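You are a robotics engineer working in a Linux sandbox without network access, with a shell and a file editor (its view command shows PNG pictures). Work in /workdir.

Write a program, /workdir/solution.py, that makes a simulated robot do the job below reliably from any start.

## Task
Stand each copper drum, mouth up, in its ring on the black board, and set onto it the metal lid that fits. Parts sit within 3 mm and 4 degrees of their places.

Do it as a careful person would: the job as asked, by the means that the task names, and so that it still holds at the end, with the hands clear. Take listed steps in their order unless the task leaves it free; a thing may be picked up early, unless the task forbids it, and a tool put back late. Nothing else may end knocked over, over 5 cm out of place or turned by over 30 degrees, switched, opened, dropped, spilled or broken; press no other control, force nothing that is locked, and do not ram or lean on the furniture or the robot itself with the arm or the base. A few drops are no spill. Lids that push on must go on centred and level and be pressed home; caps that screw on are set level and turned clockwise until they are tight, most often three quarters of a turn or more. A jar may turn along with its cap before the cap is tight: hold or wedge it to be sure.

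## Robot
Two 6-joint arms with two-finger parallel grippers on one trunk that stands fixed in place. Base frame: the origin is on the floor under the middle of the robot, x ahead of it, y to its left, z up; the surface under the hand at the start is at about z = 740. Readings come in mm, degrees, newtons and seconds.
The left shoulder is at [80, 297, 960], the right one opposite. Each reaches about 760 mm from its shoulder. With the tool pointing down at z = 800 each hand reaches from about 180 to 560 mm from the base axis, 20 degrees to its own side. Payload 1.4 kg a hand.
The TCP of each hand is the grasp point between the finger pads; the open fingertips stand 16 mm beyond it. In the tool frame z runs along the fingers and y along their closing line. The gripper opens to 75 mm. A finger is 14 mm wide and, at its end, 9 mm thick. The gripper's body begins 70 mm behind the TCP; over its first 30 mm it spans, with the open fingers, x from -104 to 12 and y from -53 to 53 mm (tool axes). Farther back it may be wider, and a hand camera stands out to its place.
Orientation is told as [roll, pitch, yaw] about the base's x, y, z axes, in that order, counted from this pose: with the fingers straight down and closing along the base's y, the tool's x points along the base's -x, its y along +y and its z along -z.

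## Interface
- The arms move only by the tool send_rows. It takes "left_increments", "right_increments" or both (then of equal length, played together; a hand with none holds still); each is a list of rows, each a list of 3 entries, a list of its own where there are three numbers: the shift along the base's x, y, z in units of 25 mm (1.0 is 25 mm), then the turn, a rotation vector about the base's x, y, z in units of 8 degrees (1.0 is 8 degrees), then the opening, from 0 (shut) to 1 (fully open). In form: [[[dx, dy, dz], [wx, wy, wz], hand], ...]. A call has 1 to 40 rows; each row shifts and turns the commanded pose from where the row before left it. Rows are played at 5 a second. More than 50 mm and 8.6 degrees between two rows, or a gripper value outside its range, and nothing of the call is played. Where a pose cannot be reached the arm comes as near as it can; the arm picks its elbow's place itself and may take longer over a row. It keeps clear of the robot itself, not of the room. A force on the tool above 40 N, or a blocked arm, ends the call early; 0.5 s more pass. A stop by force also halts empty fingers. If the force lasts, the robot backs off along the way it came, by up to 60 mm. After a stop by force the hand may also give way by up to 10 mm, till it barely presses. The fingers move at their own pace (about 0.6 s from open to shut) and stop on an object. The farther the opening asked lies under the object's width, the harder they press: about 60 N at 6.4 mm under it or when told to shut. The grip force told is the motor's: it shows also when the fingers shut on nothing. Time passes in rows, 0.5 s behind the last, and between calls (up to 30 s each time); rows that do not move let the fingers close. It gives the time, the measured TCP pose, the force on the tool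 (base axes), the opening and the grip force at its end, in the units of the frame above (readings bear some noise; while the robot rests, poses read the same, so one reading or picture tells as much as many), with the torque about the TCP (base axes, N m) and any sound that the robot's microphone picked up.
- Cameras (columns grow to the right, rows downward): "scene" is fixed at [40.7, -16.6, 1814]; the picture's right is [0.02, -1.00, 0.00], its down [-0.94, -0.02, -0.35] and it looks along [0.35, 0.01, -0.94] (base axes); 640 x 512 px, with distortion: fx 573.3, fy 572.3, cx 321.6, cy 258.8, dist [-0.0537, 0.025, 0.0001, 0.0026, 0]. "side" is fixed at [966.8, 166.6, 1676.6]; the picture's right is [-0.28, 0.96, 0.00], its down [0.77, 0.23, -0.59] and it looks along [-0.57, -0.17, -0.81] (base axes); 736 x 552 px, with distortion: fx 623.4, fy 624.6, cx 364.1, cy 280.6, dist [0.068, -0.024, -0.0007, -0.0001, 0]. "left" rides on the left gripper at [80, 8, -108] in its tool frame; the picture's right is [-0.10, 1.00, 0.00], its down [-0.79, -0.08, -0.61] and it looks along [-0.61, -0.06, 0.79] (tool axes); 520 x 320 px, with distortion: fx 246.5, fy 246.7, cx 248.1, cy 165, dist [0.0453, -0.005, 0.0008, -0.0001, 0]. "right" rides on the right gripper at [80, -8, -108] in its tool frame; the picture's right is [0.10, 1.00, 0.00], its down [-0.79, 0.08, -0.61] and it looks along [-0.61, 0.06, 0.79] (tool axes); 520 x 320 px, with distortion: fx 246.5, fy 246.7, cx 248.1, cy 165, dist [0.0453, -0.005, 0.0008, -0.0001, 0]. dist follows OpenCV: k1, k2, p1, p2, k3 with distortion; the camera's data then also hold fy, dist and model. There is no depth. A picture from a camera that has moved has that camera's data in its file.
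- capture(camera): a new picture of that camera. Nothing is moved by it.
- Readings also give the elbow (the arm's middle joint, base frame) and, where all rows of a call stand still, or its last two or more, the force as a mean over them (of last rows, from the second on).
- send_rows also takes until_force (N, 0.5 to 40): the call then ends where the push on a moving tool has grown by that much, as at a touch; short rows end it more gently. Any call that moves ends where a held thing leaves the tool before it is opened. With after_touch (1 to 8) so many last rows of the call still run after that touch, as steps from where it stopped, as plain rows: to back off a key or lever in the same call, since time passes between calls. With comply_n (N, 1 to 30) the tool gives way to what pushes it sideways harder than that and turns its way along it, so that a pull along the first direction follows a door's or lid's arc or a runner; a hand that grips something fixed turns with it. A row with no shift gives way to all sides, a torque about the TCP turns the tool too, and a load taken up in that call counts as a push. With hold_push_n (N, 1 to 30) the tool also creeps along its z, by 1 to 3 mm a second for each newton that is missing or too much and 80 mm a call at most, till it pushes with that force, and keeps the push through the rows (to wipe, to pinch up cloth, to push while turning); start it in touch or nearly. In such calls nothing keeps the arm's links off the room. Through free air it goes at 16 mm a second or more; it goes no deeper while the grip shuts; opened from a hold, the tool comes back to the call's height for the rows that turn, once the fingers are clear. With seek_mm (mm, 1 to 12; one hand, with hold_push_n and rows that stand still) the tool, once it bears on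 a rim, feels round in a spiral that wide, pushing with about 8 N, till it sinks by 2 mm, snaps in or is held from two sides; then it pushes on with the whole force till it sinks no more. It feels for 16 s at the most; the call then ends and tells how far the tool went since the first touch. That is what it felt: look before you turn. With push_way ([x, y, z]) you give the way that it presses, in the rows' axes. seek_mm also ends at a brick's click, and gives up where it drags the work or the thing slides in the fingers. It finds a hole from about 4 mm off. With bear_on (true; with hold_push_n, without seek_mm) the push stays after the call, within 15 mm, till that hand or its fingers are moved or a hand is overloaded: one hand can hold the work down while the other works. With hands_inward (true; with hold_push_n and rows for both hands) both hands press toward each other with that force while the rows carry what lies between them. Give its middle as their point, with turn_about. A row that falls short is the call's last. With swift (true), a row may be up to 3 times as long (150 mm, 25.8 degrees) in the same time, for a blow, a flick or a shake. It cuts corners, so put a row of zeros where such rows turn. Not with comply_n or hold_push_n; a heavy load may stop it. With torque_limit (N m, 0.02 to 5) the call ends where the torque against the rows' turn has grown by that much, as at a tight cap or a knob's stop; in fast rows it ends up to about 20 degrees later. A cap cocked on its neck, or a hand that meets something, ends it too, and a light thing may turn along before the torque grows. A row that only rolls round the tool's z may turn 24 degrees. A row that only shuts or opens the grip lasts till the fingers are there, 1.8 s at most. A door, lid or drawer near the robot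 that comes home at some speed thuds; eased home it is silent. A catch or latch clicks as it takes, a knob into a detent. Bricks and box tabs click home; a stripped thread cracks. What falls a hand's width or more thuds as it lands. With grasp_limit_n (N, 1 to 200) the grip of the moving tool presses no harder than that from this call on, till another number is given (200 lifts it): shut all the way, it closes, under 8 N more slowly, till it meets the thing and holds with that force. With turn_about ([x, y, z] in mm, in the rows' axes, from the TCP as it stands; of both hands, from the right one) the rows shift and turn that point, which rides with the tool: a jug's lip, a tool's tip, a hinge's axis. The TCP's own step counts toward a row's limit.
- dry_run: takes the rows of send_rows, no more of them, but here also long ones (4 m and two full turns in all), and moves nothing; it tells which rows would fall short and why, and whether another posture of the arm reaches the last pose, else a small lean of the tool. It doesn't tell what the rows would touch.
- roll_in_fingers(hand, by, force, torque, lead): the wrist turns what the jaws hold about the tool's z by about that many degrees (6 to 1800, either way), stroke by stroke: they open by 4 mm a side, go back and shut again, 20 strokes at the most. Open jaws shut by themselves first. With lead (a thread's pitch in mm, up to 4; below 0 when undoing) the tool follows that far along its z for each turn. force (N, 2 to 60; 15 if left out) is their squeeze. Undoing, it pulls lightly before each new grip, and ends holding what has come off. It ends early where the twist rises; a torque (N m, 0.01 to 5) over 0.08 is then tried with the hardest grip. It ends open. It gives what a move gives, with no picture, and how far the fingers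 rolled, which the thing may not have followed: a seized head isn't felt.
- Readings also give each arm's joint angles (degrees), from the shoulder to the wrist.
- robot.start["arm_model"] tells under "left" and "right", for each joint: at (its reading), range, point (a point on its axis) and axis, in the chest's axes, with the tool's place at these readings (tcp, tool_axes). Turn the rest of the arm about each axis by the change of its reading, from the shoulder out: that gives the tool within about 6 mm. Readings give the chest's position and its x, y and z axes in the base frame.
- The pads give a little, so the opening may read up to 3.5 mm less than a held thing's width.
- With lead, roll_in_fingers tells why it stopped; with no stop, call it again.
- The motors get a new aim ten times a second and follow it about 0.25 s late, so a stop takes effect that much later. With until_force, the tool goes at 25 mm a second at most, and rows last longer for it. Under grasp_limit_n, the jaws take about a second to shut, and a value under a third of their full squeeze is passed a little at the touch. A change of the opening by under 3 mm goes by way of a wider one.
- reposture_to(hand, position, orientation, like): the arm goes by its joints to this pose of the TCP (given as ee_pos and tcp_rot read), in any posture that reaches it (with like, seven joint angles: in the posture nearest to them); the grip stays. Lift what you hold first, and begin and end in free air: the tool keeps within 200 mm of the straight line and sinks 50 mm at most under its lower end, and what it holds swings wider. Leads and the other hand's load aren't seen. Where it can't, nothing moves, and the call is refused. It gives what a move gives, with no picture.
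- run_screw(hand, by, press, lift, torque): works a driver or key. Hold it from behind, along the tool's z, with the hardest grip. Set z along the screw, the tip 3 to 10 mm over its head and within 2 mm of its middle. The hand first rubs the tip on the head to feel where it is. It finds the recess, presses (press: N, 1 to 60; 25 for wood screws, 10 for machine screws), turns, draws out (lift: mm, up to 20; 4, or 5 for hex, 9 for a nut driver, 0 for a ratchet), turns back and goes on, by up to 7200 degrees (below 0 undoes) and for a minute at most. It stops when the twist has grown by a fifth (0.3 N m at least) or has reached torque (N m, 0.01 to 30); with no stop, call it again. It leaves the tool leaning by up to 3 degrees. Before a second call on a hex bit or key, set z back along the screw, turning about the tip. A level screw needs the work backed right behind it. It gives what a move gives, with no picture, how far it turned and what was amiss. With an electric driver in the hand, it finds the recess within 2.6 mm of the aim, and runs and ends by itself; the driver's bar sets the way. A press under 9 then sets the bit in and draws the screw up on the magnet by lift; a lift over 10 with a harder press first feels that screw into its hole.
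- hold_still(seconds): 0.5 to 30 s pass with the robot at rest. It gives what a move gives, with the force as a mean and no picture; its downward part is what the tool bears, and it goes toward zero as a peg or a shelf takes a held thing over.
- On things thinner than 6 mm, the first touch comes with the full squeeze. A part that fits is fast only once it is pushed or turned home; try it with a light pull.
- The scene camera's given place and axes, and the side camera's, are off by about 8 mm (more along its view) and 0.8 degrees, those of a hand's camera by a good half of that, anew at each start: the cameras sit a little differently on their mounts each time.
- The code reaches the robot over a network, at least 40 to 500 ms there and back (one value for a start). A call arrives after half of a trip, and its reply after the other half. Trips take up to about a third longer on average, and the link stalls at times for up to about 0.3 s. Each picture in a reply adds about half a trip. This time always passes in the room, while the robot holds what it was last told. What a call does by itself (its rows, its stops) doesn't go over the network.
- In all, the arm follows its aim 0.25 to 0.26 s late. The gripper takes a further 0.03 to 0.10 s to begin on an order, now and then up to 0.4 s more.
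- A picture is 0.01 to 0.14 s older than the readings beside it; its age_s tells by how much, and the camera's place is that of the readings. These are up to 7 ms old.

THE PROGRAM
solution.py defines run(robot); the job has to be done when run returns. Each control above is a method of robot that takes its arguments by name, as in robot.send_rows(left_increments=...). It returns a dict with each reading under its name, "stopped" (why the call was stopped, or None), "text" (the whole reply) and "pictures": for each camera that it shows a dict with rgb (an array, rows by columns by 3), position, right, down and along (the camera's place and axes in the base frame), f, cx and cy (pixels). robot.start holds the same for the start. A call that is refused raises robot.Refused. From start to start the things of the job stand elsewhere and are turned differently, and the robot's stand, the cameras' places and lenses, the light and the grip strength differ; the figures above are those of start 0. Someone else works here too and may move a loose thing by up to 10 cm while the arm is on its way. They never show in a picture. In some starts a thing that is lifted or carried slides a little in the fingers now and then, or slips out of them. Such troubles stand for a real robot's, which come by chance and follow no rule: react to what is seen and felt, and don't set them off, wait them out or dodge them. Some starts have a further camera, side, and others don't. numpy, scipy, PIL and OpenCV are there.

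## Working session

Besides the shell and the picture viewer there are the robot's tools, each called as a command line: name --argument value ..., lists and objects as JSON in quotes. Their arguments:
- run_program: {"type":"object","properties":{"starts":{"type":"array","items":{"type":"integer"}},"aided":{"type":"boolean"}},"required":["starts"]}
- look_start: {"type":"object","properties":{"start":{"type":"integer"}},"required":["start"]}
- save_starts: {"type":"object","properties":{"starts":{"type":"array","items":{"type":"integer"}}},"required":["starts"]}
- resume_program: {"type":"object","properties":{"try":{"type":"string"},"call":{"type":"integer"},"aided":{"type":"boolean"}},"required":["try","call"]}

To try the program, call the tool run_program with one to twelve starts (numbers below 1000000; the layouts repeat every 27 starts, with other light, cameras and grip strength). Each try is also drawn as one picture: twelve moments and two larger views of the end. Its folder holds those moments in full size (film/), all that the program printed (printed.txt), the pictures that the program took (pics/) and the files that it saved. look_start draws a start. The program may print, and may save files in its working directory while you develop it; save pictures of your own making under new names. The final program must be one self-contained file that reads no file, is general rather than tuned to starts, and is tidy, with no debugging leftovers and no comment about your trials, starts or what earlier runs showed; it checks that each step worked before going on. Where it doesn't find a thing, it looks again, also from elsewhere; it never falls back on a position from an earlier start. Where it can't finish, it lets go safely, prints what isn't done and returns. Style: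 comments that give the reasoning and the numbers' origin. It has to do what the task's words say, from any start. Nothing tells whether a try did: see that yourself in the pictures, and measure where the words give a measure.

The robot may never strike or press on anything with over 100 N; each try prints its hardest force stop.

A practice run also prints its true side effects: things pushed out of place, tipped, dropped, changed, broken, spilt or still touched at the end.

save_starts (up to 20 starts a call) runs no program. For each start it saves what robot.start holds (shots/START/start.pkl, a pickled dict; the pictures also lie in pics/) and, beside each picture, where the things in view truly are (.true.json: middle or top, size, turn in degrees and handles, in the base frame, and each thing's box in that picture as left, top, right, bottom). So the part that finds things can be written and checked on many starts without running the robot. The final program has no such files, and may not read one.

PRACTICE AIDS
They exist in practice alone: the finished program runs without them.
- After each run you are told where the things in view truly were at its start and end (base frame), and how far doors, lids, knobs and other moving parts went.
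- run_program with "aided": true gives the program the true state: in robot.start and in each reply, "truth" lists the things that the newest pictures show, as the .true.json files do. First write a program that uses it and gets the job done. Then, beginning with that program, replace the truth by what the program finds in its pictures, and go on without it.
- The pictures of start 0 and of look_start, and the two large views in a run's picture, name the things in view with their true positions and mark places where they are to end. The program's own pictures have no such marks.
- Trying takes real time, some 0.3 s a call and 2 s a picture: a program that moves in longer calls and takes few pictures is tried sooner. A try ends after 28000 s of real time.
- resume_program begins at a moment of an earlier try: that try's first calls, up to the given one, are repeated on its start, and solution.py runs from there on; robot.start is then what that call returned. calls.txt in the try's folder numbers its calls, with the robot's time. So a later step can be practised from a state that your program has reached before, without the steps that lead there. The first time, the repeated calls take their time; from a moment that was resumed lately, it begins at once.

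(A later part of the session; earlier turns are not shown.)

run_program --starts '[0]' --aided true

```text
start 0: the program ran to its end; ended at 63 s after 60 calls; force stops 0; side effects: none; picture: runs/003_start0/film.png
truly, at the start (base frame, mm): small sample drum middle [364.0, 347.0, 766.0], turned -102.0 degrees; small sample lid middle [494.0, -105.0, 764.0], turned -90.0 degrees; medium sample drum middle [527.0, 267.0, 770.0], turned 7.0 degrees; medium sample lid middle [439.0, -393.0, 764.0], turned 138.0 degrees; large sample drum middle [505.0, 37.0, 774.0], turned -90.0 degrees; large sample lid middle [569.0, -285.0, 764.0], turned -172.0 degrees
truly, at the end (base frame, mm): small sample drum middle [442.0, 389.0, 766.0], turned -100.0 degrees; small sample lid middle [494.0, -105.0, 764.0], turned -90.0 degrees; medium sample drum middle [527.0, 267.0, 770.0], turned 7.0 degrees; medium sample lid middle [439.0, -393.0, 764.0], turned 138.0 degrees; large sample drum middle [505.0, 37.0, 774.0], turned -90.0 degrees; large sample lid middle [569.0, -285.0, 764.0], turned -172.0 degrees; leaflet middle [798.0, -34.0, 873.0], turned -90.0 degrees
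 0.5] F [0.0, -1.1, -3.1] None [] 40.5 75.0 1.5
right [ 550. -285.  815.] err [-0.9 -0.5  4.9] [ 0.3 -0.4  0.3] F [-7.6, 0.3, 0.7] None [] 42.5 75.0 1.4
right [ 300. -450. 1000.] err [-1.4  3.4 -6.5] [0.7 0.6 0.1] F [-3.4, 2.8, -3.4] None [] 46.5 75.0 2.8
left [364. 347. 900.] err [-1.   1.2  3.8] [ 0.3 -0.7 -0.1] F [-0.7, 0.9, 2.5] None [] 48.9 75.0 1.6
left [364. 347. 830.] err [1.7 0.4 2.4] [ 0.3 -0.6 -0.1] F [-0.5, 1.2, 3.5] None [] 50.5 75.0 1.3
left [500. 267. 860.] err [-1.1  3.7  2. ] [ 0.  -0.3  0. ] F [-12.4, 1.7, -1.9] None [] 52.9 75.0 1.6
left [450. 100. 870.] err [ 1.8  3.  -1.2] [-0.3 -0.2  0.6] F [-4.3, 1.7, -1.8] None [] 55.3 75.0 1.7
left [360.  60. 900.] err [ 2.1  2.1 -5.3] [0.4 0.8 0. ] F [3.2, -1.0, 0.4] None [] 57.3 75.0 1.4
left [360.   0. 900.] err [1.2 0.8 2. ] [-0.5 -0.3 -0.2] F [-10.1, 8.6, -3.3] None [] 59.3 75.0 1.3
left [360.   0. 830.] err [2.9 0.1 6.4] [-0.5 -0.3  0.6] F [4.3, -4.1, 1.6] None [] 62.1 75.0 1.9
{'stopped': None, 'text': 'left hand would fall short: row 1 (row 1: joint 4 at its end (1 is at the shoulder); short by 296.0 mm and 0.0 degrees; no clear posture reaches the last pose from here)', 'left hand would fall short': 'row 1 (row 1: joint 4 at its end (1 is at the shoulder); short by 296.0 mm and 0.0 degrees; no clear posture reaches the last pose from here)', 'truth': [{'name': 'small sample drum', 'centre': [442.0, 389.0, 766.0], 'size': [93.0, 93.0, 52.0], 'yaw': -100.0, 'tilt': 0, 'foot_top_z': [740.0, 792.0]}, {'name': 'small sample lid', 'centre': [494.0, -105.0, 764.0], 'size': [97.0, 97.0, 49.0], 'yaw': -90.0, 'tilt': 0, 'foot_top_z': [740.0, 789.0], 'handles': [[494.0, -105.0, 781.0]]}, {'name': 'medium sample drum', 'centre': [527.0, 267.0, 770.0], 'size': [107.0, 107.0, 60.0], 'yaw': 7.0, 'tilt': 0, 'foot_top_z':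 [740.0, 800.0]}, {'name': 'medium sample lid', 'centre': [439.0, -393.0, 764.0], 'size': [111.0, 111.0, 49.0], 'yaw': 138.0, 'tilt': 0, 'foot_top_z': [740.0, 789.0], 'handles': [[439.0, -393.0, 781.0]]}, {'name': 'large sample drum', 'centre': [505.0, 37.0, 774.0], 'size': [123.0, 123.0, 68.0], 'yaw': -90.0, 'tilt': 0, 'foot_top_z': [740.0, 808.0]}, {'name': 'large sample lid', 'centre': [569.0, -285.0, 764.0], 'size': [127.0, 127.0, 49.0], 'yaw': -172.0, 'tilt': 0, 'foot_top_z': [740.0, 789.0], 'handles': [[569.0, -285.0, 781.0]]}, {'name': 'leaflet', 'centre': [798.0, -34.0, 873.0], 'size': [420.0, 193.0, 265.0], 'yaw': -90.0, 'tilt': 0, 'foot_top_z': [740.0, 1005.0]}], 'pictures': {}}
```

```bash
cd /workdir; ls runs/003_start0 runs/003_start0/pics | head -80; cut -c1-420 runs/003_start0/printed.txt; head -20 runs/003_start0/calls.txt
```

```text
runs/003_start0:
calls.txt
film
film.png
log.pkl
pics
printed.txt
solution.py

runs/003_start0/pics:
000_left.json
000_left.png
000_right.json
000_right.png
000_scene.json
000_scene.png
000_side.json
000_side.png
002_left.json
002_left.png
004_right.json
004_right.png
005_scene.json
005_scene.png
007_right.json
007_right.png
009_right.json
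009_right.png
012_right.json
012_right.png
014_right.json
014_right.png
016_right.json
016_right.png
019_right.json
019_right.png
021_right.json
021_right.png
023_right.json
023_right.png
025_right.json
025_right.png
028_right.json
028_right.png
030_right.json
030_right.png
033_right.json
033_right.png
035_right.json
035_right.png
037_right.json
037_right.png
040_right.json
040_right.png
042_right.json
042_right.png
044_right.json
044_right.png
047_right.json
047_right.png
049_right.json
049_right.png
052_right.json
052_right.png
054_left.json
054_left.png
056_left.json
056_left.png
059_left.json
059_left.png
061_left.json
061_left.png
063_left.json
063_left.png
066_left.json
066_left.png
068_left.json
068_left.png
left [ 300.  450. 1000.] err [-3.4 -0.3  2. ] [0.5 0.2 0.1] F [-1.4, -2.5, -1.4] None [] 2.3 75.0 1.6
time_s: 2.3
left_ee_pos: [296.6, 449.7, 1002.0]
left_tcp_rot: [0.5, 0.2, 0.1]
left_wrist_force: [-1.4, -2.5, -1.4]
left_torque: [0.06, 0.03, 0.1]
left_gripper_width: 75.0
left_grasp_force: 0.1
left_joint angles: [-27.8, 10.2, 0.0, 88.5, 81.3, 90.5, -27.7]
left_elbow: [119.1, 332.0, 1218.1]
right_ee_pos: [305.0, -384.2, 960.1]
right_tcp_rot: [-0.1, 0.6, -0.2]
right_wrist_force: [0.7, 0.6, -0.7]
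right_torque: [0.01, 0.02, 0.0]
right_gripper_width: 75.1
right_grasp_force: 0.0
right_joint angles: [-16.2, 6.9, 0.0, 101.9, 71.7, 90.2, -16.0]
right_elbow: [108.5, -312.9, 1222.5]
left joints allow a turn about the tool's z of: [90.0, -150.0]
chest position: [0.1, 0.1, 960.0]
chest axes: [[1.0, 0.0, 0.0], [0.0, 1.0, 0.0], [0.0, 0.0, 1.0]]
['stopped', 'text', 'time_s', 'left_ee_pos', 'left_tcp_rot', 'left_wrist_force', 'left_torque', 'left_gripper_width', 'left_grasp_force', 'left_joint angles', 'left_elbow', 'right_ee_pos', 'right_tcp_rot', 'right_wrist_force', 'right_torque', 'right_gripper_width', 'right_grasp_force', 'right_joint angles', 'right_elbow', "left joints allow a turn about the tool's z of", 'chest position', 'chest axes', 'truth', 'pict
taken
['stopped', 'text', 'taken', 'truth', 'pictures']
right [ 300. -450. 1000.] err [-0.1  0.9 -2.2] [-0.5 -0.3 -0.3] F [-3.3, 2.0, -2.8] None [] 4.2 75.1 1.2
taken ['stopped', 'text', 'taken', 'truth', 'pictures']
right [ 360. -110.  950.] err [-3.  -1.7 -0.8] [ 0.5 -0.1  0.1] F [-6.7, -3.2, -2.8] None [] 8.2 75.1 2.3
right [ 360. -110.  950.] err [-3.  -1.2 -0.8] [ 0.6 -0.1  0.2] F [-4.7, -2.8, -1.8] None [] 9.5 75.1 0.8
right [ 360. -110.  870.] err [2.3 1.8 5.1] [ 0.7 -0.4  0.1] F [2.5, 1.7, 1.8] None [] 11.3 75.1 1.5
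right [ 360. -110.  820.] err [1.7 2.5 5.7] [ 0.7 -0.3  0.1] F [2.5, 1.4, 1.5] None [] 12.7 38.4 1.0
right [ 360. -110.  820.] err [0.3 2.3 4.1] [ 0.7 -0.2  0.1] F [1.1, 0.1, 1.1] None [] 14.3 0.2 1.1
right [ 361. -110.  820.] err [-0.4  1.2  4. ] [ 0.6 -0.2  0. ] F [-3.1, -0.3, 1.2] None [] 15.5 0.2 0.8
right [ 363. -110.  820.] err [-2.5  0.3  1.4] [ 0.3  0.2 -0. ] F [-7.7, -4.0, 0.3] None [] 16.8 0.2 0.8
right [ 366. -110.  820.] err [-2.1  1.7  1.7] [ 0.5 -0.1 -0.1] F [-4.4, -2.0, 0.7] None [] 18.0 0.2 0.8
right [ 360. -110.  820.] err [1.4 1.4 0. ] [ 0.4  0.1 -0. ] F [5.4, 2.7, 0.3] None [] 19.2 0.2 0.8
right [360. -20. 900.] err [0.  0.6 1. ] [ 0.5 -0.1 -0.5] F [-6.6, -6.2, -1.2] None [] 21.2 75.0 1.4
right [360. -20. 900.] err [-2.   0.9 -5. ] [-0.6  0.9  0.8] F [2.0, 2.8, 0.3] None [] 24.4 75.0 2.3
right [400. -20. 900.] err [ 0.  -2.7 -5.6] [-0.8  0.9 -0.7] F [4.8, 4.4, 0.1] None [] 27.7 75.0 2.2
right [ 494. -105.  860.] err [0.2 1.1 3.3] [ 0.7 -1.6 -0.2] F [-8.2, -3.4, -1.7] None [] 29.9 75.0 1.5
right [ 494. -105.  815.] err [-3.9 -1.6 -8.2] [-0.5  0.9 -0.1] F [11.2, 5.4, -0.9] None [] 31.3 75.0 0.9
right [ 439. -393.  870.] err [ 0.3  1.2 -6.6] [-0.2  0.3  0. ] F [-0.4, 0.1, -1.5] None [] 34.8 75.0 2.3
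right [ 439. -393.  815.] err [1.6 0.2 5.2] [-0.4 -0.7 -0. ] F [-0.8, 0.2, 2.4] None [] 36.4 75.0 1.1
right [ 420. -393.  815.] err [-0.3  0.4 -4.5] [ 0.2  1.2 -0.2] F [5.1, -2.1, -1.7] None [] 38.5 75.0 1.4
right [ 440. -285.  840.] err [-4.2 -1.2 -8.4] [0.2 1.2 0.5] F [0.0, -1.1, -3.1] None [] 40.5 75.0 1.5
right [ 550. -285.  815.] err [-0.9 -0.5  4.9] [ 0.3 -0.4  0.3] F [-7.6, 0.3, 0.7] None [] 42.5 75.0 1.4
right [ 300. -450. 1000.] err [-1.4  3.4 -6.5] [0.7 0.6 0.1] F [-3.4, 2.8, -3.4] None [] 46.5 75.0 2.8
left [364. 347. 900.] err [-1.   1.2  3.8] [ 0.3 -0.7 -0.1] F [-0.7, 0.9, 2.5] None [] 48.9 75.0 1.6
left [364. 347. 830.] err [1.7 0.4 2.4] [ 0.3 -0.6 -0.1] F [-0.5, 1.2, 3.5] None [] 50.5 75.0 1.3
left [500. 267. 860.] err [-1.1  3.7  2. ] [ 0.  -0.3  0. ] F [-12.4, 1.7, -1.9] None [] 52.9 75.0 1.6
left [450. 100. 870.] err [ 1.8  3.  -1.2] [-0.3 -0.2  0.6] F [-4.3, 1.7, -1.8] None [] 55.3 75.0 1.7
left [360.  60. 900.] err [ 2.1  2.1 -5.3] [0.4 0.8 0. ] F [3.2, -1.0, 0.4] None [] 57.3 75.0 1.4
left [360.   0. 900.] err [1.2 0.8 2. ] [-0.5 -0.3 -0.2] F [-10.1, 8.6, -3.3] None [] 59.3 75.0 1.3
left [360.   0. 830.] err [2.9 0.1 6.4] [-0.5 -0.3  0.6] F [4.3, -4.1, 1.6] None [] 62.1 75.0 1.9
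{'stopped': None, 'text': 'left hand would fall short: row 1 (row 1: joint 4 at its end (1 is at the shoulder); short by 296.0 mm and 0.0 degrees; no clear posture reaches the last pose from here)', 'left hand would fall short': 'row 1 (row 1: joint 4 at its end (1 is at the shoulder); short by 296.0 mm and 0.0 degrees; no clear posture reaches the last pose from here)', 'truth': [{'name': 'small sample drum', 'centr
1 2.3 s send_rows
2 2.5 s capture
3 4.2 s send_rows
4 4.3 s capture
5 4.6 s capture
6 8.2 s send_rows
7 8.4 s capture
8 9.5 s send_rows
9 9.7 s capture
10 11.3 s send_rows
11 11.5 s capture
12 12.7 s send_rows
13 12.9 s capture
14 14.3 s send_rows
15 14.5 s capture
16 15.5 s send_rows
17 15.8 s capture
18 16.8 s send_rows
19 17.0 s capture
20 18.0 s send_rows
```

```bash
cd /workdir; cat > dev/mont.py <<'E'
import sys,cv2,numpy as np,os
def mont(files,out,cols=3,w=640):
    ims=[]
    for f in files:
        im=cv2.imread(f) if isinstance(f,str) else f
        h=int(w*im.shape[0]/im.shape[1]);im=cv2.resize(im,(w,h),interpolation=cv2.INTER_CUBIC)
        if isinstance(f,str): cv2.putText(im,os.path.basename(f),(4,16),0,.55,(0,255,255),1)
        ims.append(im)
    H=max(i.shape[0] for i in ims)
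    ims=[np.pad(i,((0,H-i.shape[0]),(0,0),(0,0))) for i in ims]
    while len(ims)%cols: ims.append(ims[0]*0)
    cv2.imwrite(out,np.vstack([np.hstack(ims[i:i+cols]) for i in range(0,len(ims),cols)]))
if __name__=='__main__':
    mont(sys.argv[4:],sys.argv[1],int(sys.argv[2]),int(sys.argv[3]))
E
cd runs/003_start0/pics; python3 ../../../dev/mont.py /workdir/pics/a.png 3 640 007_right.png 012_right.png 014_right.png 016_right.png 033_right.png 035_right.png 037_right.png 042_right.png 044_right.png 049_right.png 061_left.png 068_left.png
```

```text
(no output)
```

View /workdir/pics/a.png

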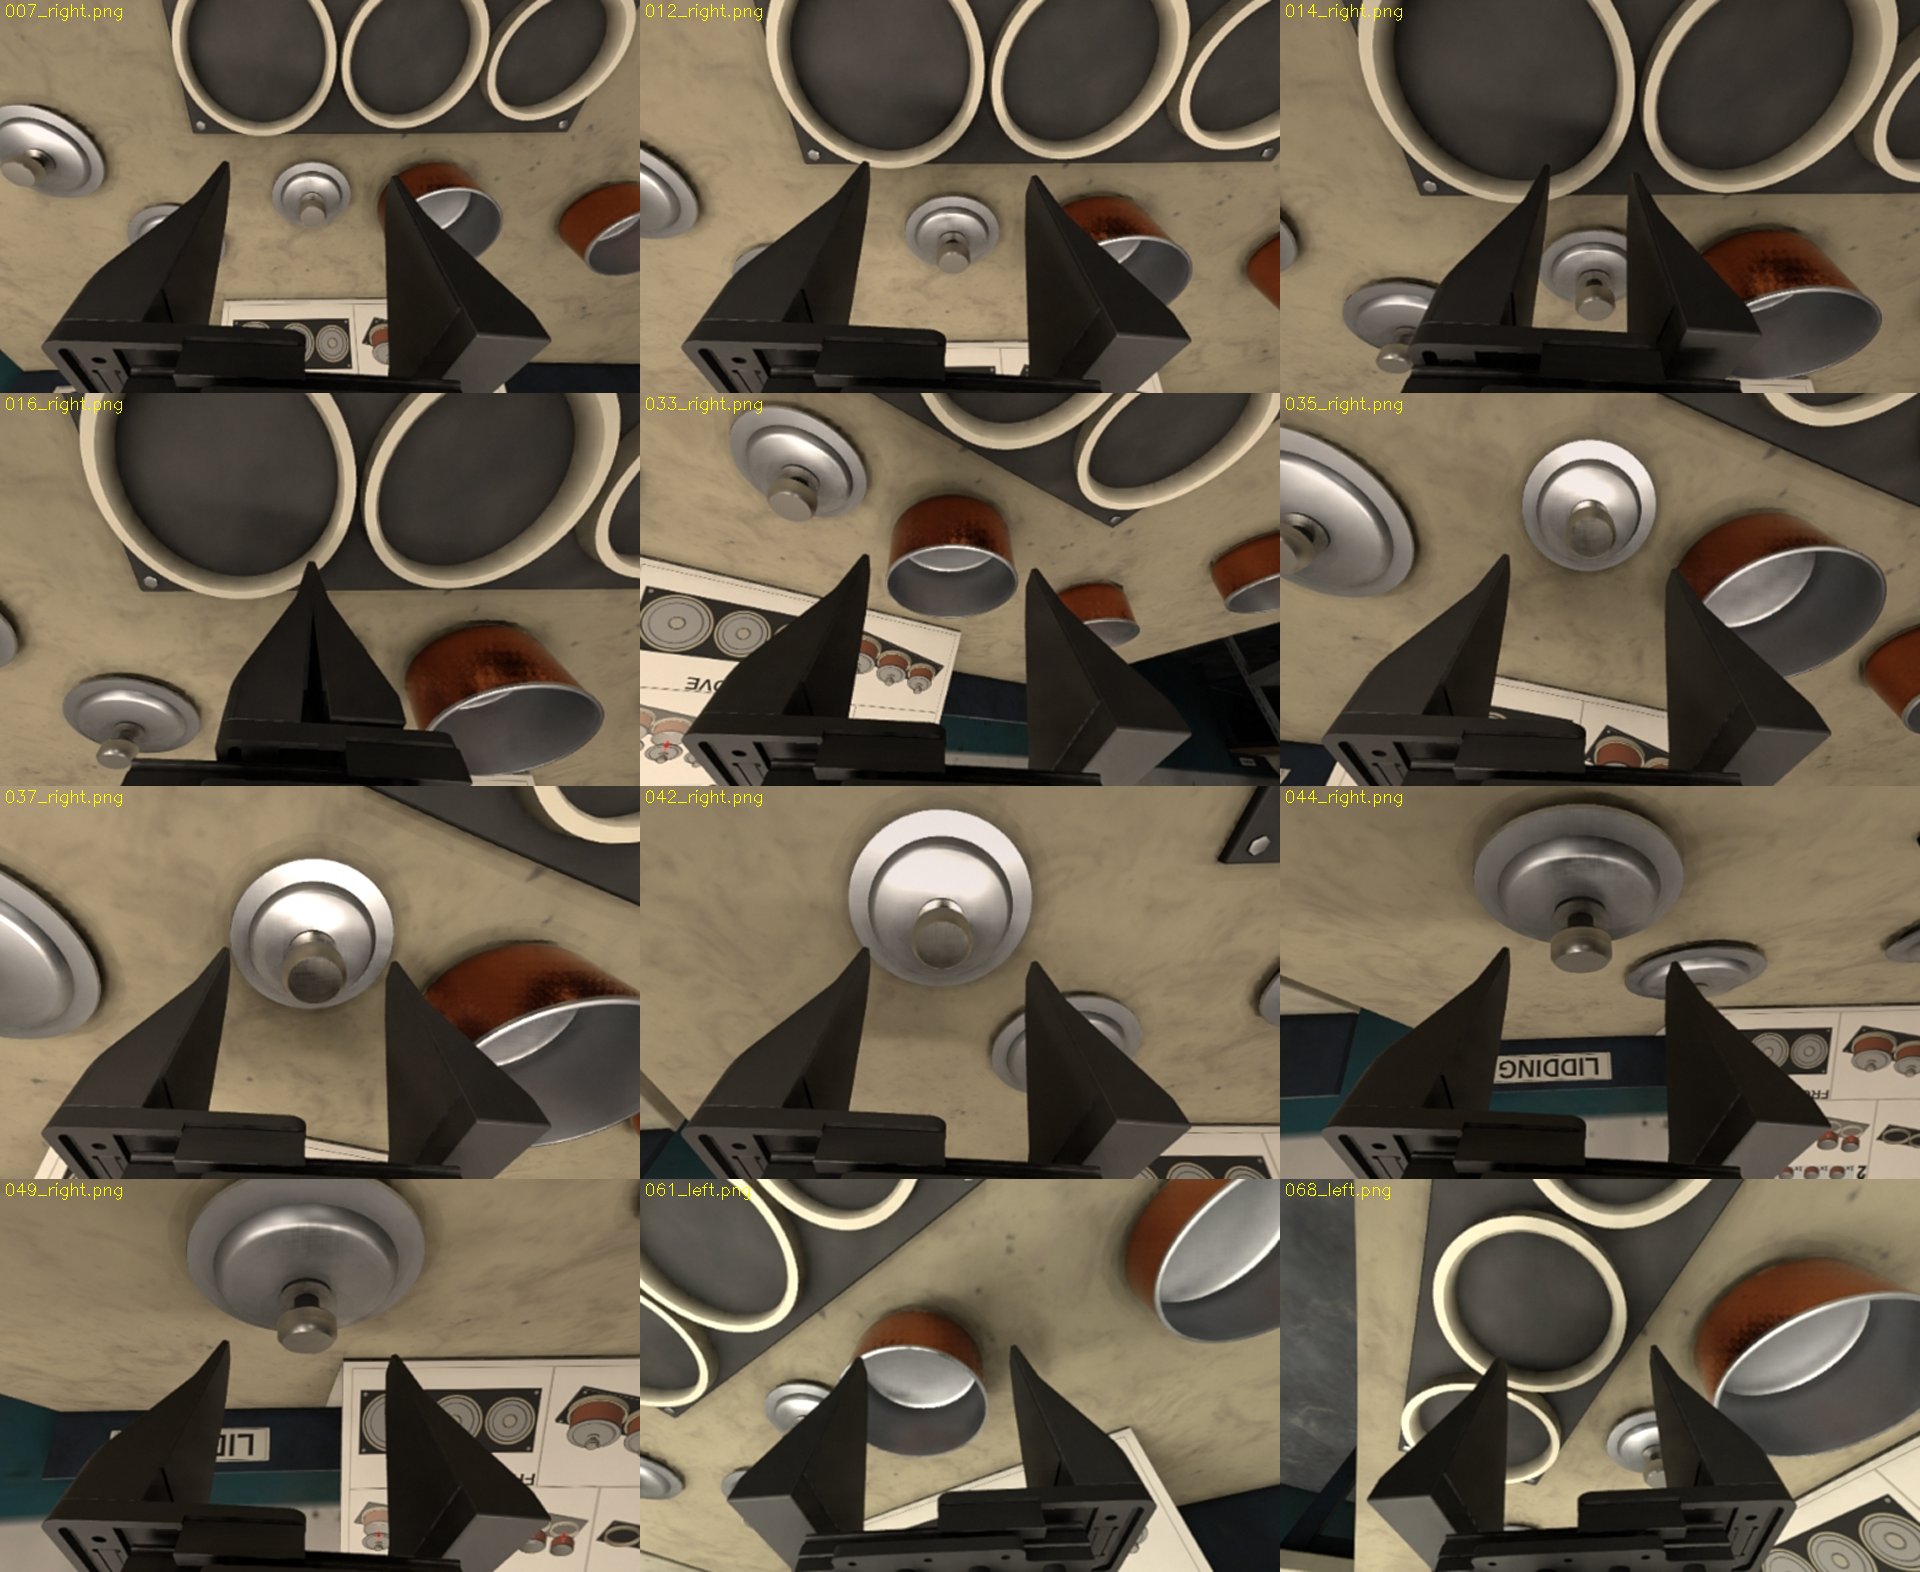

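```bash
cd /workdir/runs/003_start0/pics; python3 -c "
import cv2,numpy as np
def Z(f,x,y,w=240,h=160,k=4): return cv2.resize(cv2.imread(f)[y:y+h,x:x+w],None,fx=k,fy=k,interpolation=cv2.INTER_CUBIC)
cv2.imwrite('/workdir/pics/a.png',np.vstack([np.hstack([Z('016_right.png',260,10),Z('068_left.png',80,20)]),np.hstack([Z('044_right.png',130,0),Z('042_right.png',130,10)]),np.hstack([Z('035_right.png',280,80),Z('068_left.png',280,50)])]))
"
```

```text
(no output)
```

View /workdir/pics/a.png

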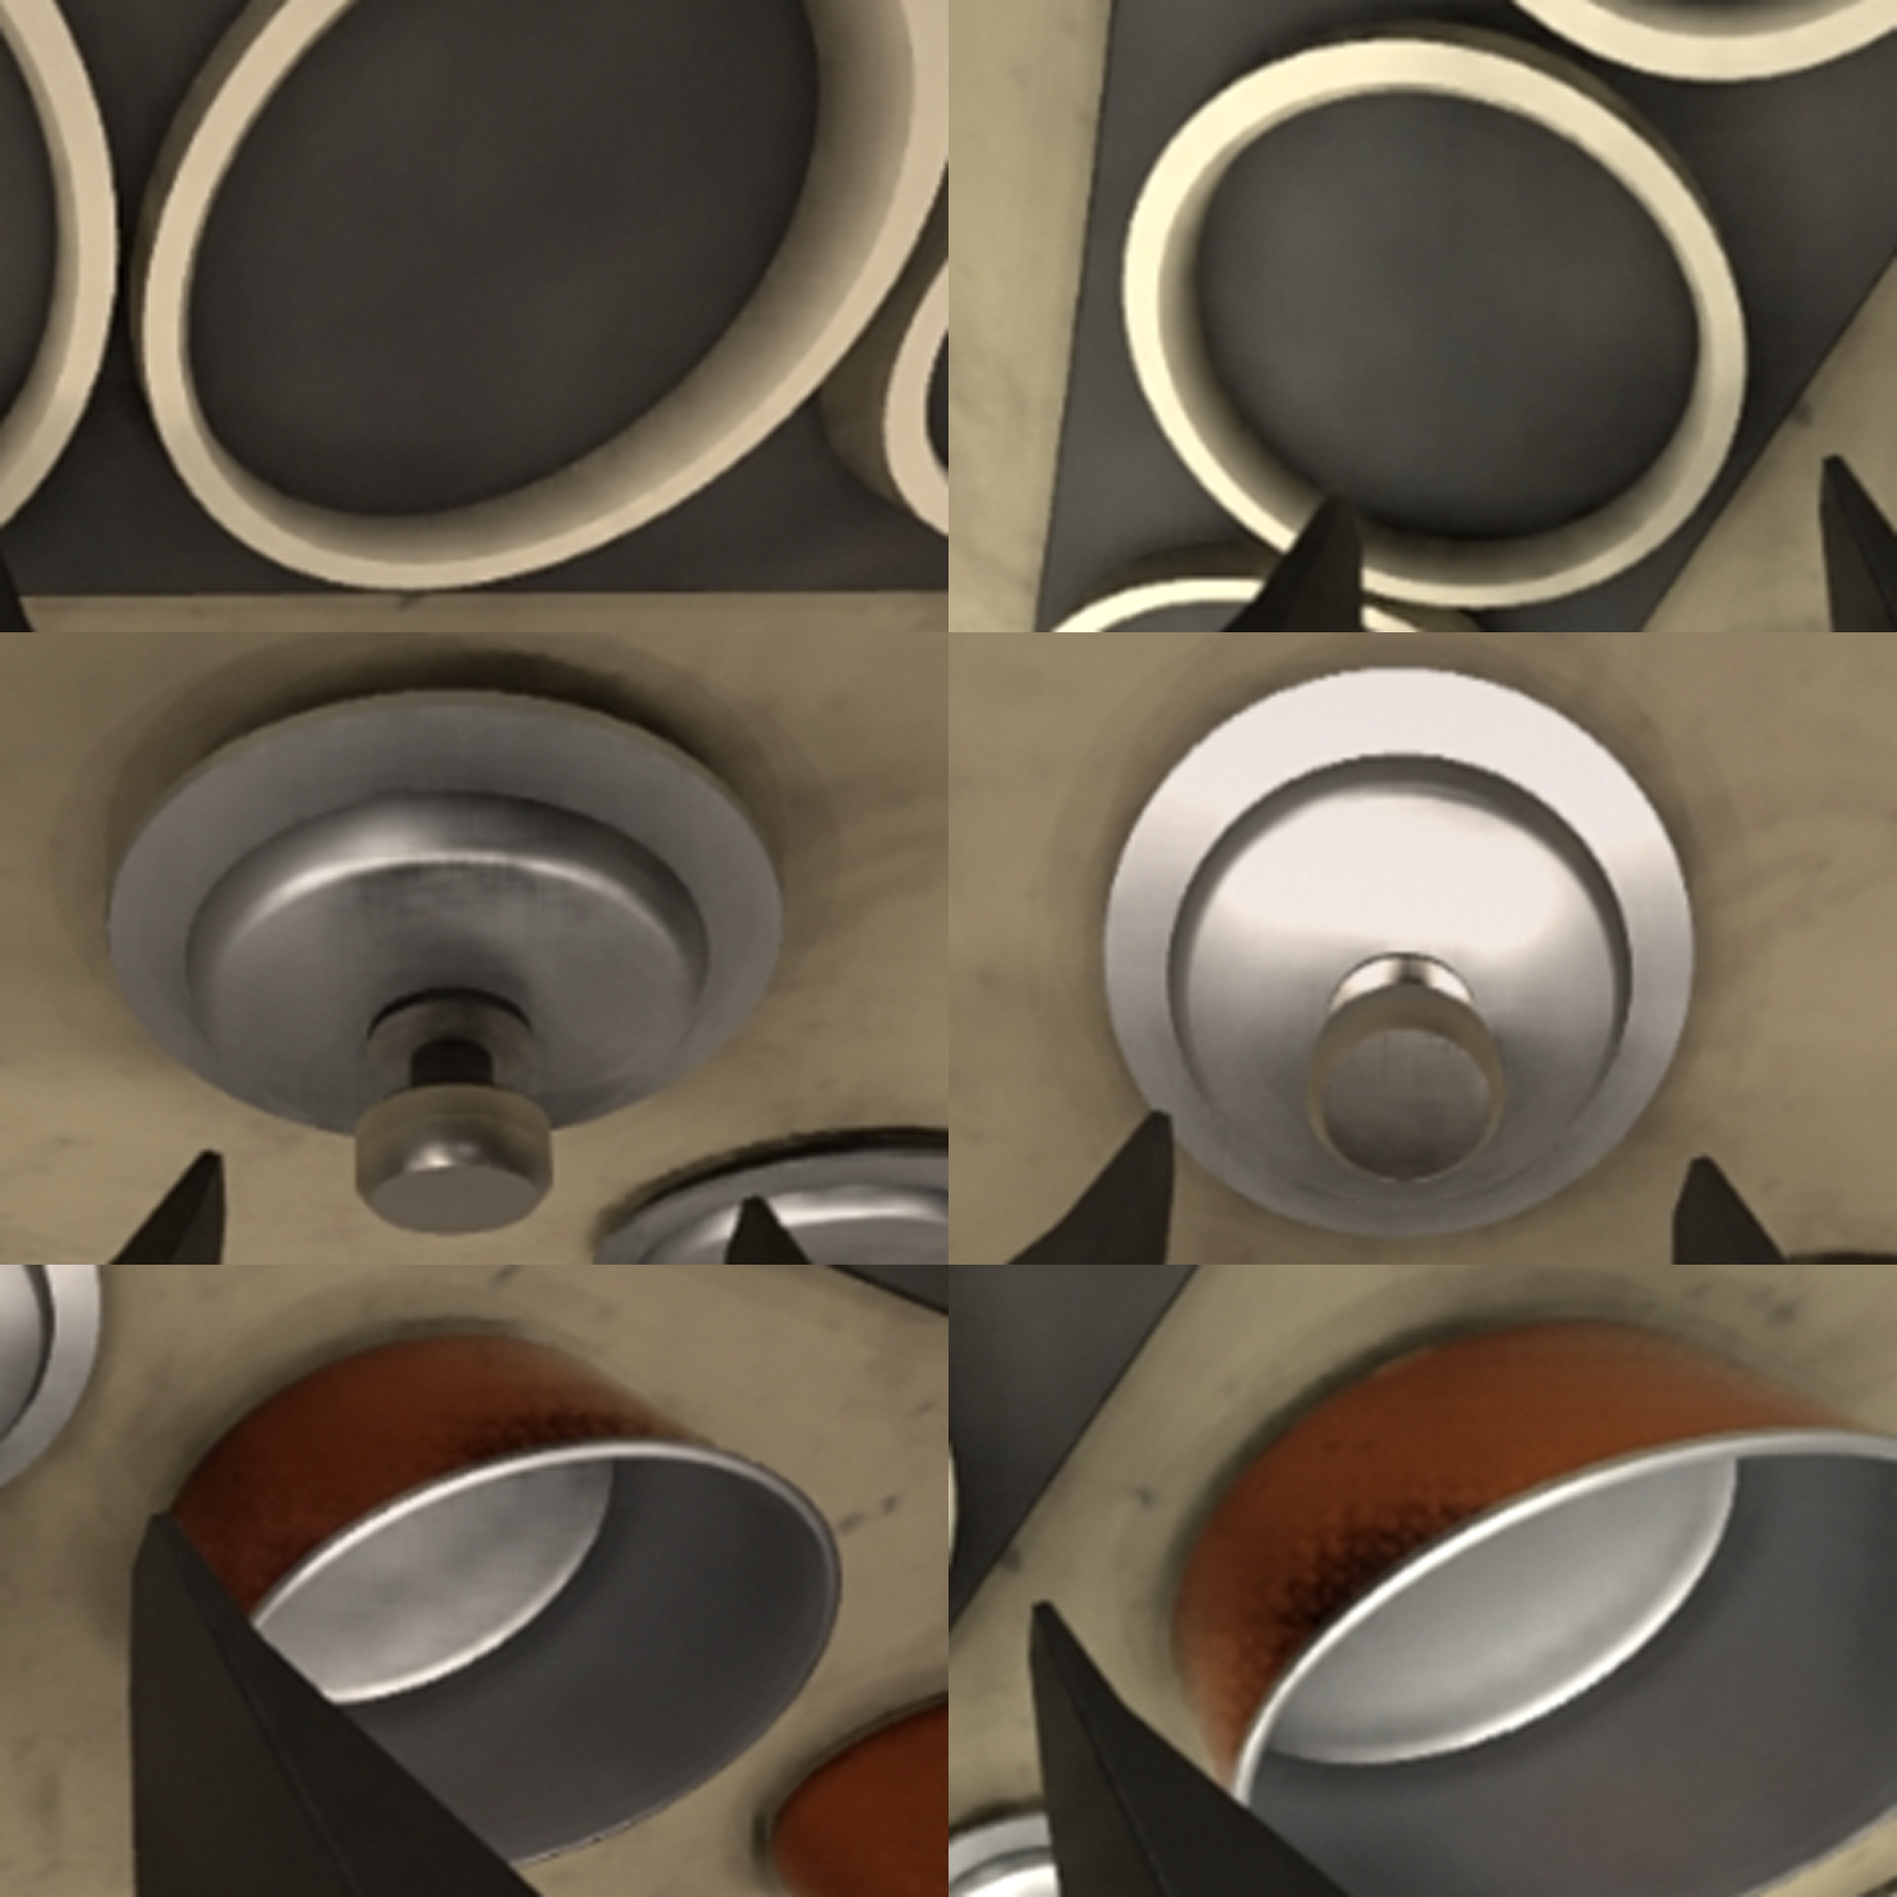

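```bash
cd /workdir; cat > dev/v0.py <<'E'
import numpy as np,cv2,pickle,json,glob
from scipy.spatial.transform import Rotation as Rot
from scipy.ndimage import map_coordinates,gaussian_filter1d
from scipy.optimize import least_squares
class Cam:
    def __init__(s,p):
        s.rgb=p['rgb'];s.t=np.array(p['position'],float)
        M=np.array([p['right'],p['down'],p['along']]).T;u,_,v=np.linalg.svd(M);s.R=u@v
        s.f=np.array([p['f'],p.get('fy',p['f'])]);s.c=np.array([p['cx'],p['cy']]);s.d=np.array(p.get('dist',np.zeros(5)))
    def proj(s,P,e=None):
        R,t=s.R,s.t
        if e is not None: R=Rot.from_rotvec(e[3:6],degrees=True).as_matrix()@R;t=t+e[:3]
        q=(P-t)@R;z=np.maximum(q[...,2],1);x=q[...,0]/z;y=q[...,1]/z;r=x*x+y*y
        k1,k2,p1,p2,k3=s.d;r=np.minimum(r,3);g=1+r*(k1+r*(k2+r*k3))
        return np.stack([x*g+2*p1*x*y+p2*(r+2*x*x),y*g+p1*(r+2*y*y)+2*p2*x*y],-1)*s.f+s.c
def rect(c,z,x0,x1,y0,y1,res=1,e=None):
    X,Y=np.meshgrid(np.arange(x1,x0,-res),np.arange(y1,y0,-res),indexing='ij')
    uv=c.proj(np.stack([X,Y,X*0+z],-1).astype(float),e).astype(np.float32)
    return cv2.remap(c.rgb,uv[...,0],uv[...,1],cv2.INTER_CUBIC)
def loadpic(f):
    p=json.load(open(f[:-4]+'.json'));p['rgb']=cv2.imread(f)[:,:,::-1].copy();return p
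def start(i): return pickle.load(open(f'/workdir/shots/{i}/start.pkl','rb'))
def truth(i):
    th={}
    for f in glob.glob(f'/workdir/shots/{i}/pics/*.true.json'):
        for t in json.load(open(f))['things']: th[t['name']]=t
    return th
E
python3 - <<'E'
import sys;sys.path.insert(0,'dev')
from v0 import *
c=Cam(loadpic('runs/003_start0/pics/005_scene.png'))
a=rect(c,760,230,450,-280,220,.4)
c=Cam(start(0)['pictures']['side'])
b=rect(c,760,230,450,-280,220,.4)
cv2.imwrite('pics/a.png',np.vstack([a,b])[:,:,::-1])
E
```

```text
(no output)
```

View /workdir/pics/a.png

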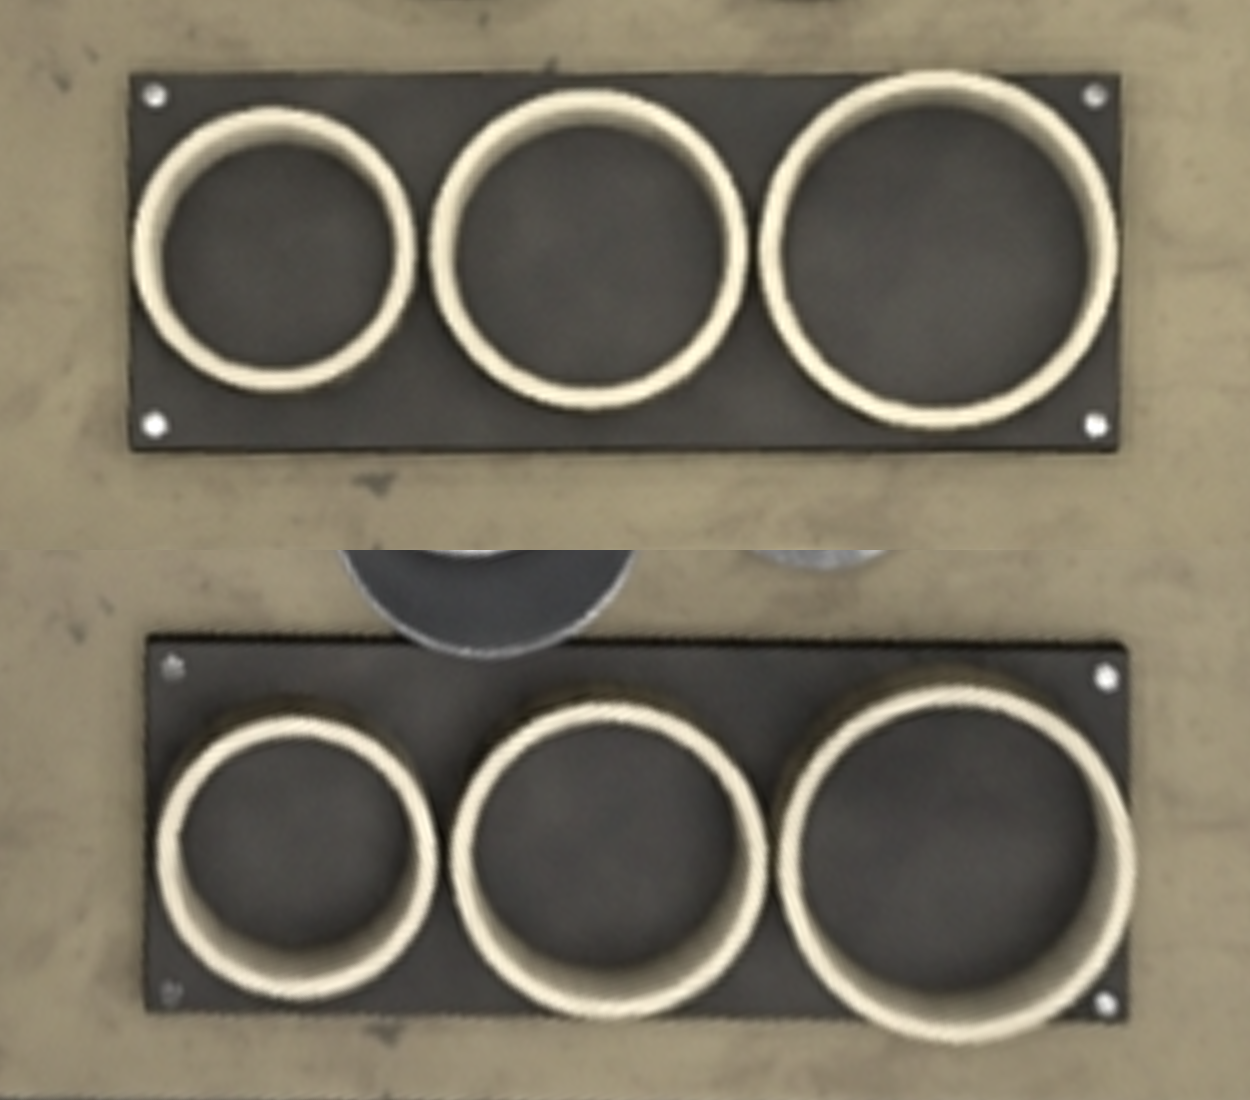

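```bash
cd /workdir; cat > dev/cal.py <<'E'
import sys;sys.path.insert(0,'/workdir/dev')
from v0 import *
NAMES=['small','medium','large'];RD=[46.5,53.5,61.5];HD=[52,60,68]
def chans(rgb):
    f=rgb.astype(np.float32);r,g,b=f[...,0],f[...,1],f[...,2]
    L=f.mean(2);bg=(b+1)/(g+1);rg=(r+1)/(g+1)
    m=(L>60)&(L<215)&(bg<0.88)&(bg>.55)&(rg<1.35)&(rg>.92)
    kb,kr=np.median(bg[m]),np.median(rg[m])
    return dict(L=L,B=(b-kb*g)/(1-kb)*.25*2,C=(r-kr*g)*1.5),kb,kr
G=dict(rimr=-1.3,rimz=-.5,outr=0,outz=-1,botr=-1,botz=1,flr=-3,flz=3,lidr=2,lidz=10.5,domr=-11,domz=10.5,
       ringr=10,ringz=20,rinr=4,d0=126,d1=140,bx=75,by0=190,by1=208,bz=5,hb=0)
def circ(c,r,z,n=72):
    a=np.arange(n)*2*np.pi/n;u=np.stack([np.cos(a),np.sin(a),0*a],1)
    return np.array([c[0],c[1],740+z])+r*u,u
def feats(g,objs,board,eye):
    F=[]
    for (k,i),c in objs.items():
        R,H=RD[i],HD[i]
        if k=='drum':
            P,u=circ(c,R+g['rimr'],H+g['rimz']);F.append(('rim',P,u,'L',0,np.ones(len(P),bool)))
            P,u=circ(c,R+g['outr'],H+g['outz']);v=eye-P;F.append(('out',P,u,'B',1,(u*v).sum(1)<0))
            P,u=circ(c,R+g['botr'],g['botz']);v=eye-P;F.append(('bot',P,u,'C',1,(u*v).sum(1)/v[:,2]>.12))
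            P,u=circ(c,R+g['flr'],g['flz']);v=eye-P;Q=P+v*(H/v[:,2])[:,None];F.append(('fl',P,u,'L',1,np.hypot(*(Q[:,:2]-c[:2]).T)<R-8))
        else:
            P,u=circ(c,R+g['lidr'],g['lidz']);v=eye-P;Q=P+v*(32/v[:,2])[:,None];ok=np.hypot(*(Q[:,:2]-c[:2]).T)>24;F.append(('lid',P,u,'B',1,ok))
            P,u=circ(c,R+g['domr'],g['domz']);v=eye-P;F.append(('dom',P,u,'L',-1,(u*v).sum(1)/v[:,2]>-.1))
    if board is not None:
        a=np.radians(board[2]);ey=np.array([-np.sin(a),np.cos(a),0]);ex=np.array([np.cos(a),np.sin(a),0]);c0=np.array([board[0],board[1],0])
        for i,o in enumerate([g['d0'],0,-g['d1']]):
            P,u=circ(c0+ey*o,RD[i]+g['ringr'],g['ringz']);F.append(('ring',P,u,'L',1,np.ones(len(P),bool)))
            P,u=circ(c0+ey*o,RD[i]+g['rinr'],g['ringz']);v=eye-P;F.append(('rin',P,u,'L',-1,(u*v).sum(1)/v[:,2]>.35))
        for n,t,d,lo,hi in[(ex,ey,g['bx'],-195,180),(-ex,ey,g['bx'],-195,180),(ey,ex,g['by0'],-68,68),(-ey,ex,g['by1'],-68,68)]:
            P=c0+n*d+np.arange(lo,hi,7)[:,None]*t+[0,0,740];near=(eye-P[0])@n>0;P=P+[0,0,g['hb'] if near else g['bz']]
            ok=np.ones(len(P),bool);v=eye-P;Q=P+v*(18/v[:,2])[:,None]
            for i,o in enumerate([g['d0'],0,-g['d1']]): ok&=np.hypot(*(Q-c0-ey*o)[:,:2].T)>RD[i]+13
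            F.append(('edge',P,np.tile(n,(len(P),1)),'L',-1,ok))
    return F
def measure(c,ch,F,e,W,mask=None):
    out=[]
    s=np.arange(-W-3,W+3.01,.25)
    for name,P,u,k,pol,vis in F:
        p=c.proj(P,e);t=c.proj(P+np.cross([0,0,1],u)*.5,e)-p;n=np.stack([t[:,1],-t[:,0]],1);n/=np.linalg.norm(n,axis=1)[:,None]+1e-9
        n*=np.sign(((c.proj(P+u*.5,e)-p)*n).sum(1))[:,None]
        h,w=ch['L'].shape;ok=vis&(p[:,0]>4)&(p[:,0]<w-5)&(p[:,1]>4)&(p[:,1]<h-5)&((P-c.t)@c.R[:,2]>50)
        if mask is not None: ok&=mask[np.clip(p[:,1],0,h-1).astype(int),np.clip(p[:,0],0,w-1).astype(int)]
        q=p[:,None]+s[None,:,None]*n[:,None]
        pr=cv2.remap(ch[k],q[...,0].astype(np.float32),q[...,1].astype(np.float32),cv2.INTER_CUBIC,borderMode=cv2.BORDER_REPLICATE)
        r=-gaussian_filter1d(pr,4,axis=1,order=2)*16 if pol==0 else -pol*gaussian_filter1d(pr,3.2,axis=1,order=1)*4
        r=r[:,12:-12];j=(r*np.exp(-.5*(s[12:-12]/W)**2)).argmax(1);I=np.arange(len(P))
        for _ in range(3):
            j=np.clip(j,1,r.shape[1]-2);j=j+(r[I,j+1]>r[I,j]).astype(int)-(r[I,j-1]>r[I,j]).astype(int)
        ok&=(j>0)&(j<r.shape[1]-1);j=np.clip(j,1,r.shape[1]-2)
        a,b,d=r[I,j-1],r[I,j],r[I,j+1];off=s[12:-12][j]+.25*np.clip(.5*(a-d)/(a-2*b+d-1e-9),-1,1)
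        ok&=b>4
        out.append((ok,p+off[:,None]*n,n,b))
    return out
def resid(c,F,M,e):
    return np.concatenate([((c.proj(f[1][m[0]],e)-m[1][m[0]])*m[2][m[0]]).sum(1) for f,m in zip(F,M)])
def draw(c,F,M,e,k=3):
    im=cv2.resize(c.rgb,None,fx=k,fy=k,interpolation=cv2.INTER_CUBIC)[:,:,::-1].copy()
    for f,m in zip(F,M):
        p=c.proj(f[1],e)
        for a,b,o,v in zip(p,m[1],m[0],f[5]):
            if v and np.abs(a).max()<2000: cv2.circle(im,tuple(((a+.5)*k).astype(int).tolist()),1,(0,255,0) if o and np.linalg.norm(a-b)<.8 else (0,0,255),-1)
    return im
def handmask(shape):
    m=np.ones(shape,np.uint8)
    cv2.fillPoly(m,[np.array([[165,120],[205,120],[205,240],[295,240],[295,120],[340,120],[520,280],[520,320],[0,320],[0,280]])],0)
    return m>0
def coarse(c,ch,F,mask,rng=8,st=.5,yaws=(0,)):
    gr={k:[cv2.Sobel(cv2.GaussianBlur(v,(0,0),1.8),cv2.CV_32F,a,b)/8 for a,b in((1,0),(0,1))] for k,v in ch.items()}
    F=[f for f in F if f[4]!=0];best=[]
    h,w=ch['L'].shape
    P=np.vstack([f[1][f[5]][::2] for f in F]);U=np.vstack([f[2][f[5]][::2] for f in F]);K=np.concatenate([['LBC'.index(f[3])]*len(f[1][f[5]][::2]) for f in F]).astype(int);S=np.concatenate([[f[4]]*len(f[1][f[5]][::2]) for f in F])
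    GX=np.stack([gr[k][0] for k in 'LBC']);GY=np.stack([gr[k][1] for k in 'LBC'])
    if mask is not None: GX=GX*mask;GY=GY*mask
    for y in yaws:
      for a in np.arange(-rng,rng+.01,st):
        for b in np.arange(-rng,rng+.01,st):
            e=np.r_[0,0,0,c.R@[a,b,y]];p=c.proj(P,e);t=c.proj(P+np.cross([0,0,1],U),e)-p;n=np.stack([t[:,1],-t[:,0]],1);n/=np.linalg.norm(n,axis=1)[:,None]+1e-9
            n*=np.sign(((c.proj(P+U,e)-p)*n).sum(1))[:,None]
            ok=(p[:,0]>1)&(p[:,0]<w-2)&(p[:,1]>1)&(p[:,1]<h-2);x,yy=np.round(p[ok]).astype(int).T
            r=-S[ok]*(GX[K[ok],yy,x]*n[ok,0]+GY[K[ok],yy,x]*n[ok,1]);best.append((np.clip(r,-2,6).sum(),e))
    best.sort(key=lambda x:-x[0]);return [b[1] for b in best[:6]]
def fitcam(c,ch,g,objs,board,e,mask,Ws=(10,7,5,3,2,2),freeboard=False):
    x=np.r_[e,board] if freeboard else e
    for W in Ws:
        b=x[6:] if freeboard else board
        F=feats(g,objs,b,c.t+x[:3]);M=measure(c,ch,F,x[:6],W,mask)
        def fn(y):
            Fy=feats(g,objs,y[6:],c.t+x[:3]) if freeboard else F
            return np.r_[resid(c,Fy,M,y[:6]),y[:3]/30,y[3:6]/8]
        x=least_squares(fn,x,loss='cauchy',f_scale=W/5,max_nfev=8).x
    F=feats(g,objs,x[6:] if freeboard else board,c.t+x[:3]);M=measure(c,ch,F,x[:6],2,mask);r=resid(c,F,M,x[:6])
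    return x,(np.abs(r)<.7).sum(),F,M
def objs_of(th): 
    return {(n.split()[2],NAMES.index(n.split()[0])):np.array(t['centre'][:2],float) for n,t in th.items() if 'sample' in n}
if __name__=='__main__':
    log=pickle.load(open('runs/003_start0/log.pkl','rb'));V=[];th={t['name']:t for t in log[0][1]['truth']}
    board=np.array([350,-16,0.])
    for k,r in log:
        if k=='scene':
            c=Cam(r['pictures']['scene']);ch,_,_=chans(c.rgb);objs=objs_of(th)
            e=coarse(c,ch,feats(G,objs,None,c.t),None,2,.2)[0];x,n,F,M=fitcam(c,ch,G,objs,board,e,None,Ws=(8,6,4,3,2,2),freeboard=True);board=x[6:];print(x.round(1),n)
            cv2.imwrite('pics/a.png',draw(c,F,M,x[:6])[400:1150,200:1800])
E
python3 dev/cal.py
```

```text
[-4.80e+00 -5.00e-01 -2.70e+00 -2.00e-01  4.00e-01  0.00e+00  3.38e+02
 -1.89e+01  0.00e+00] 919
```

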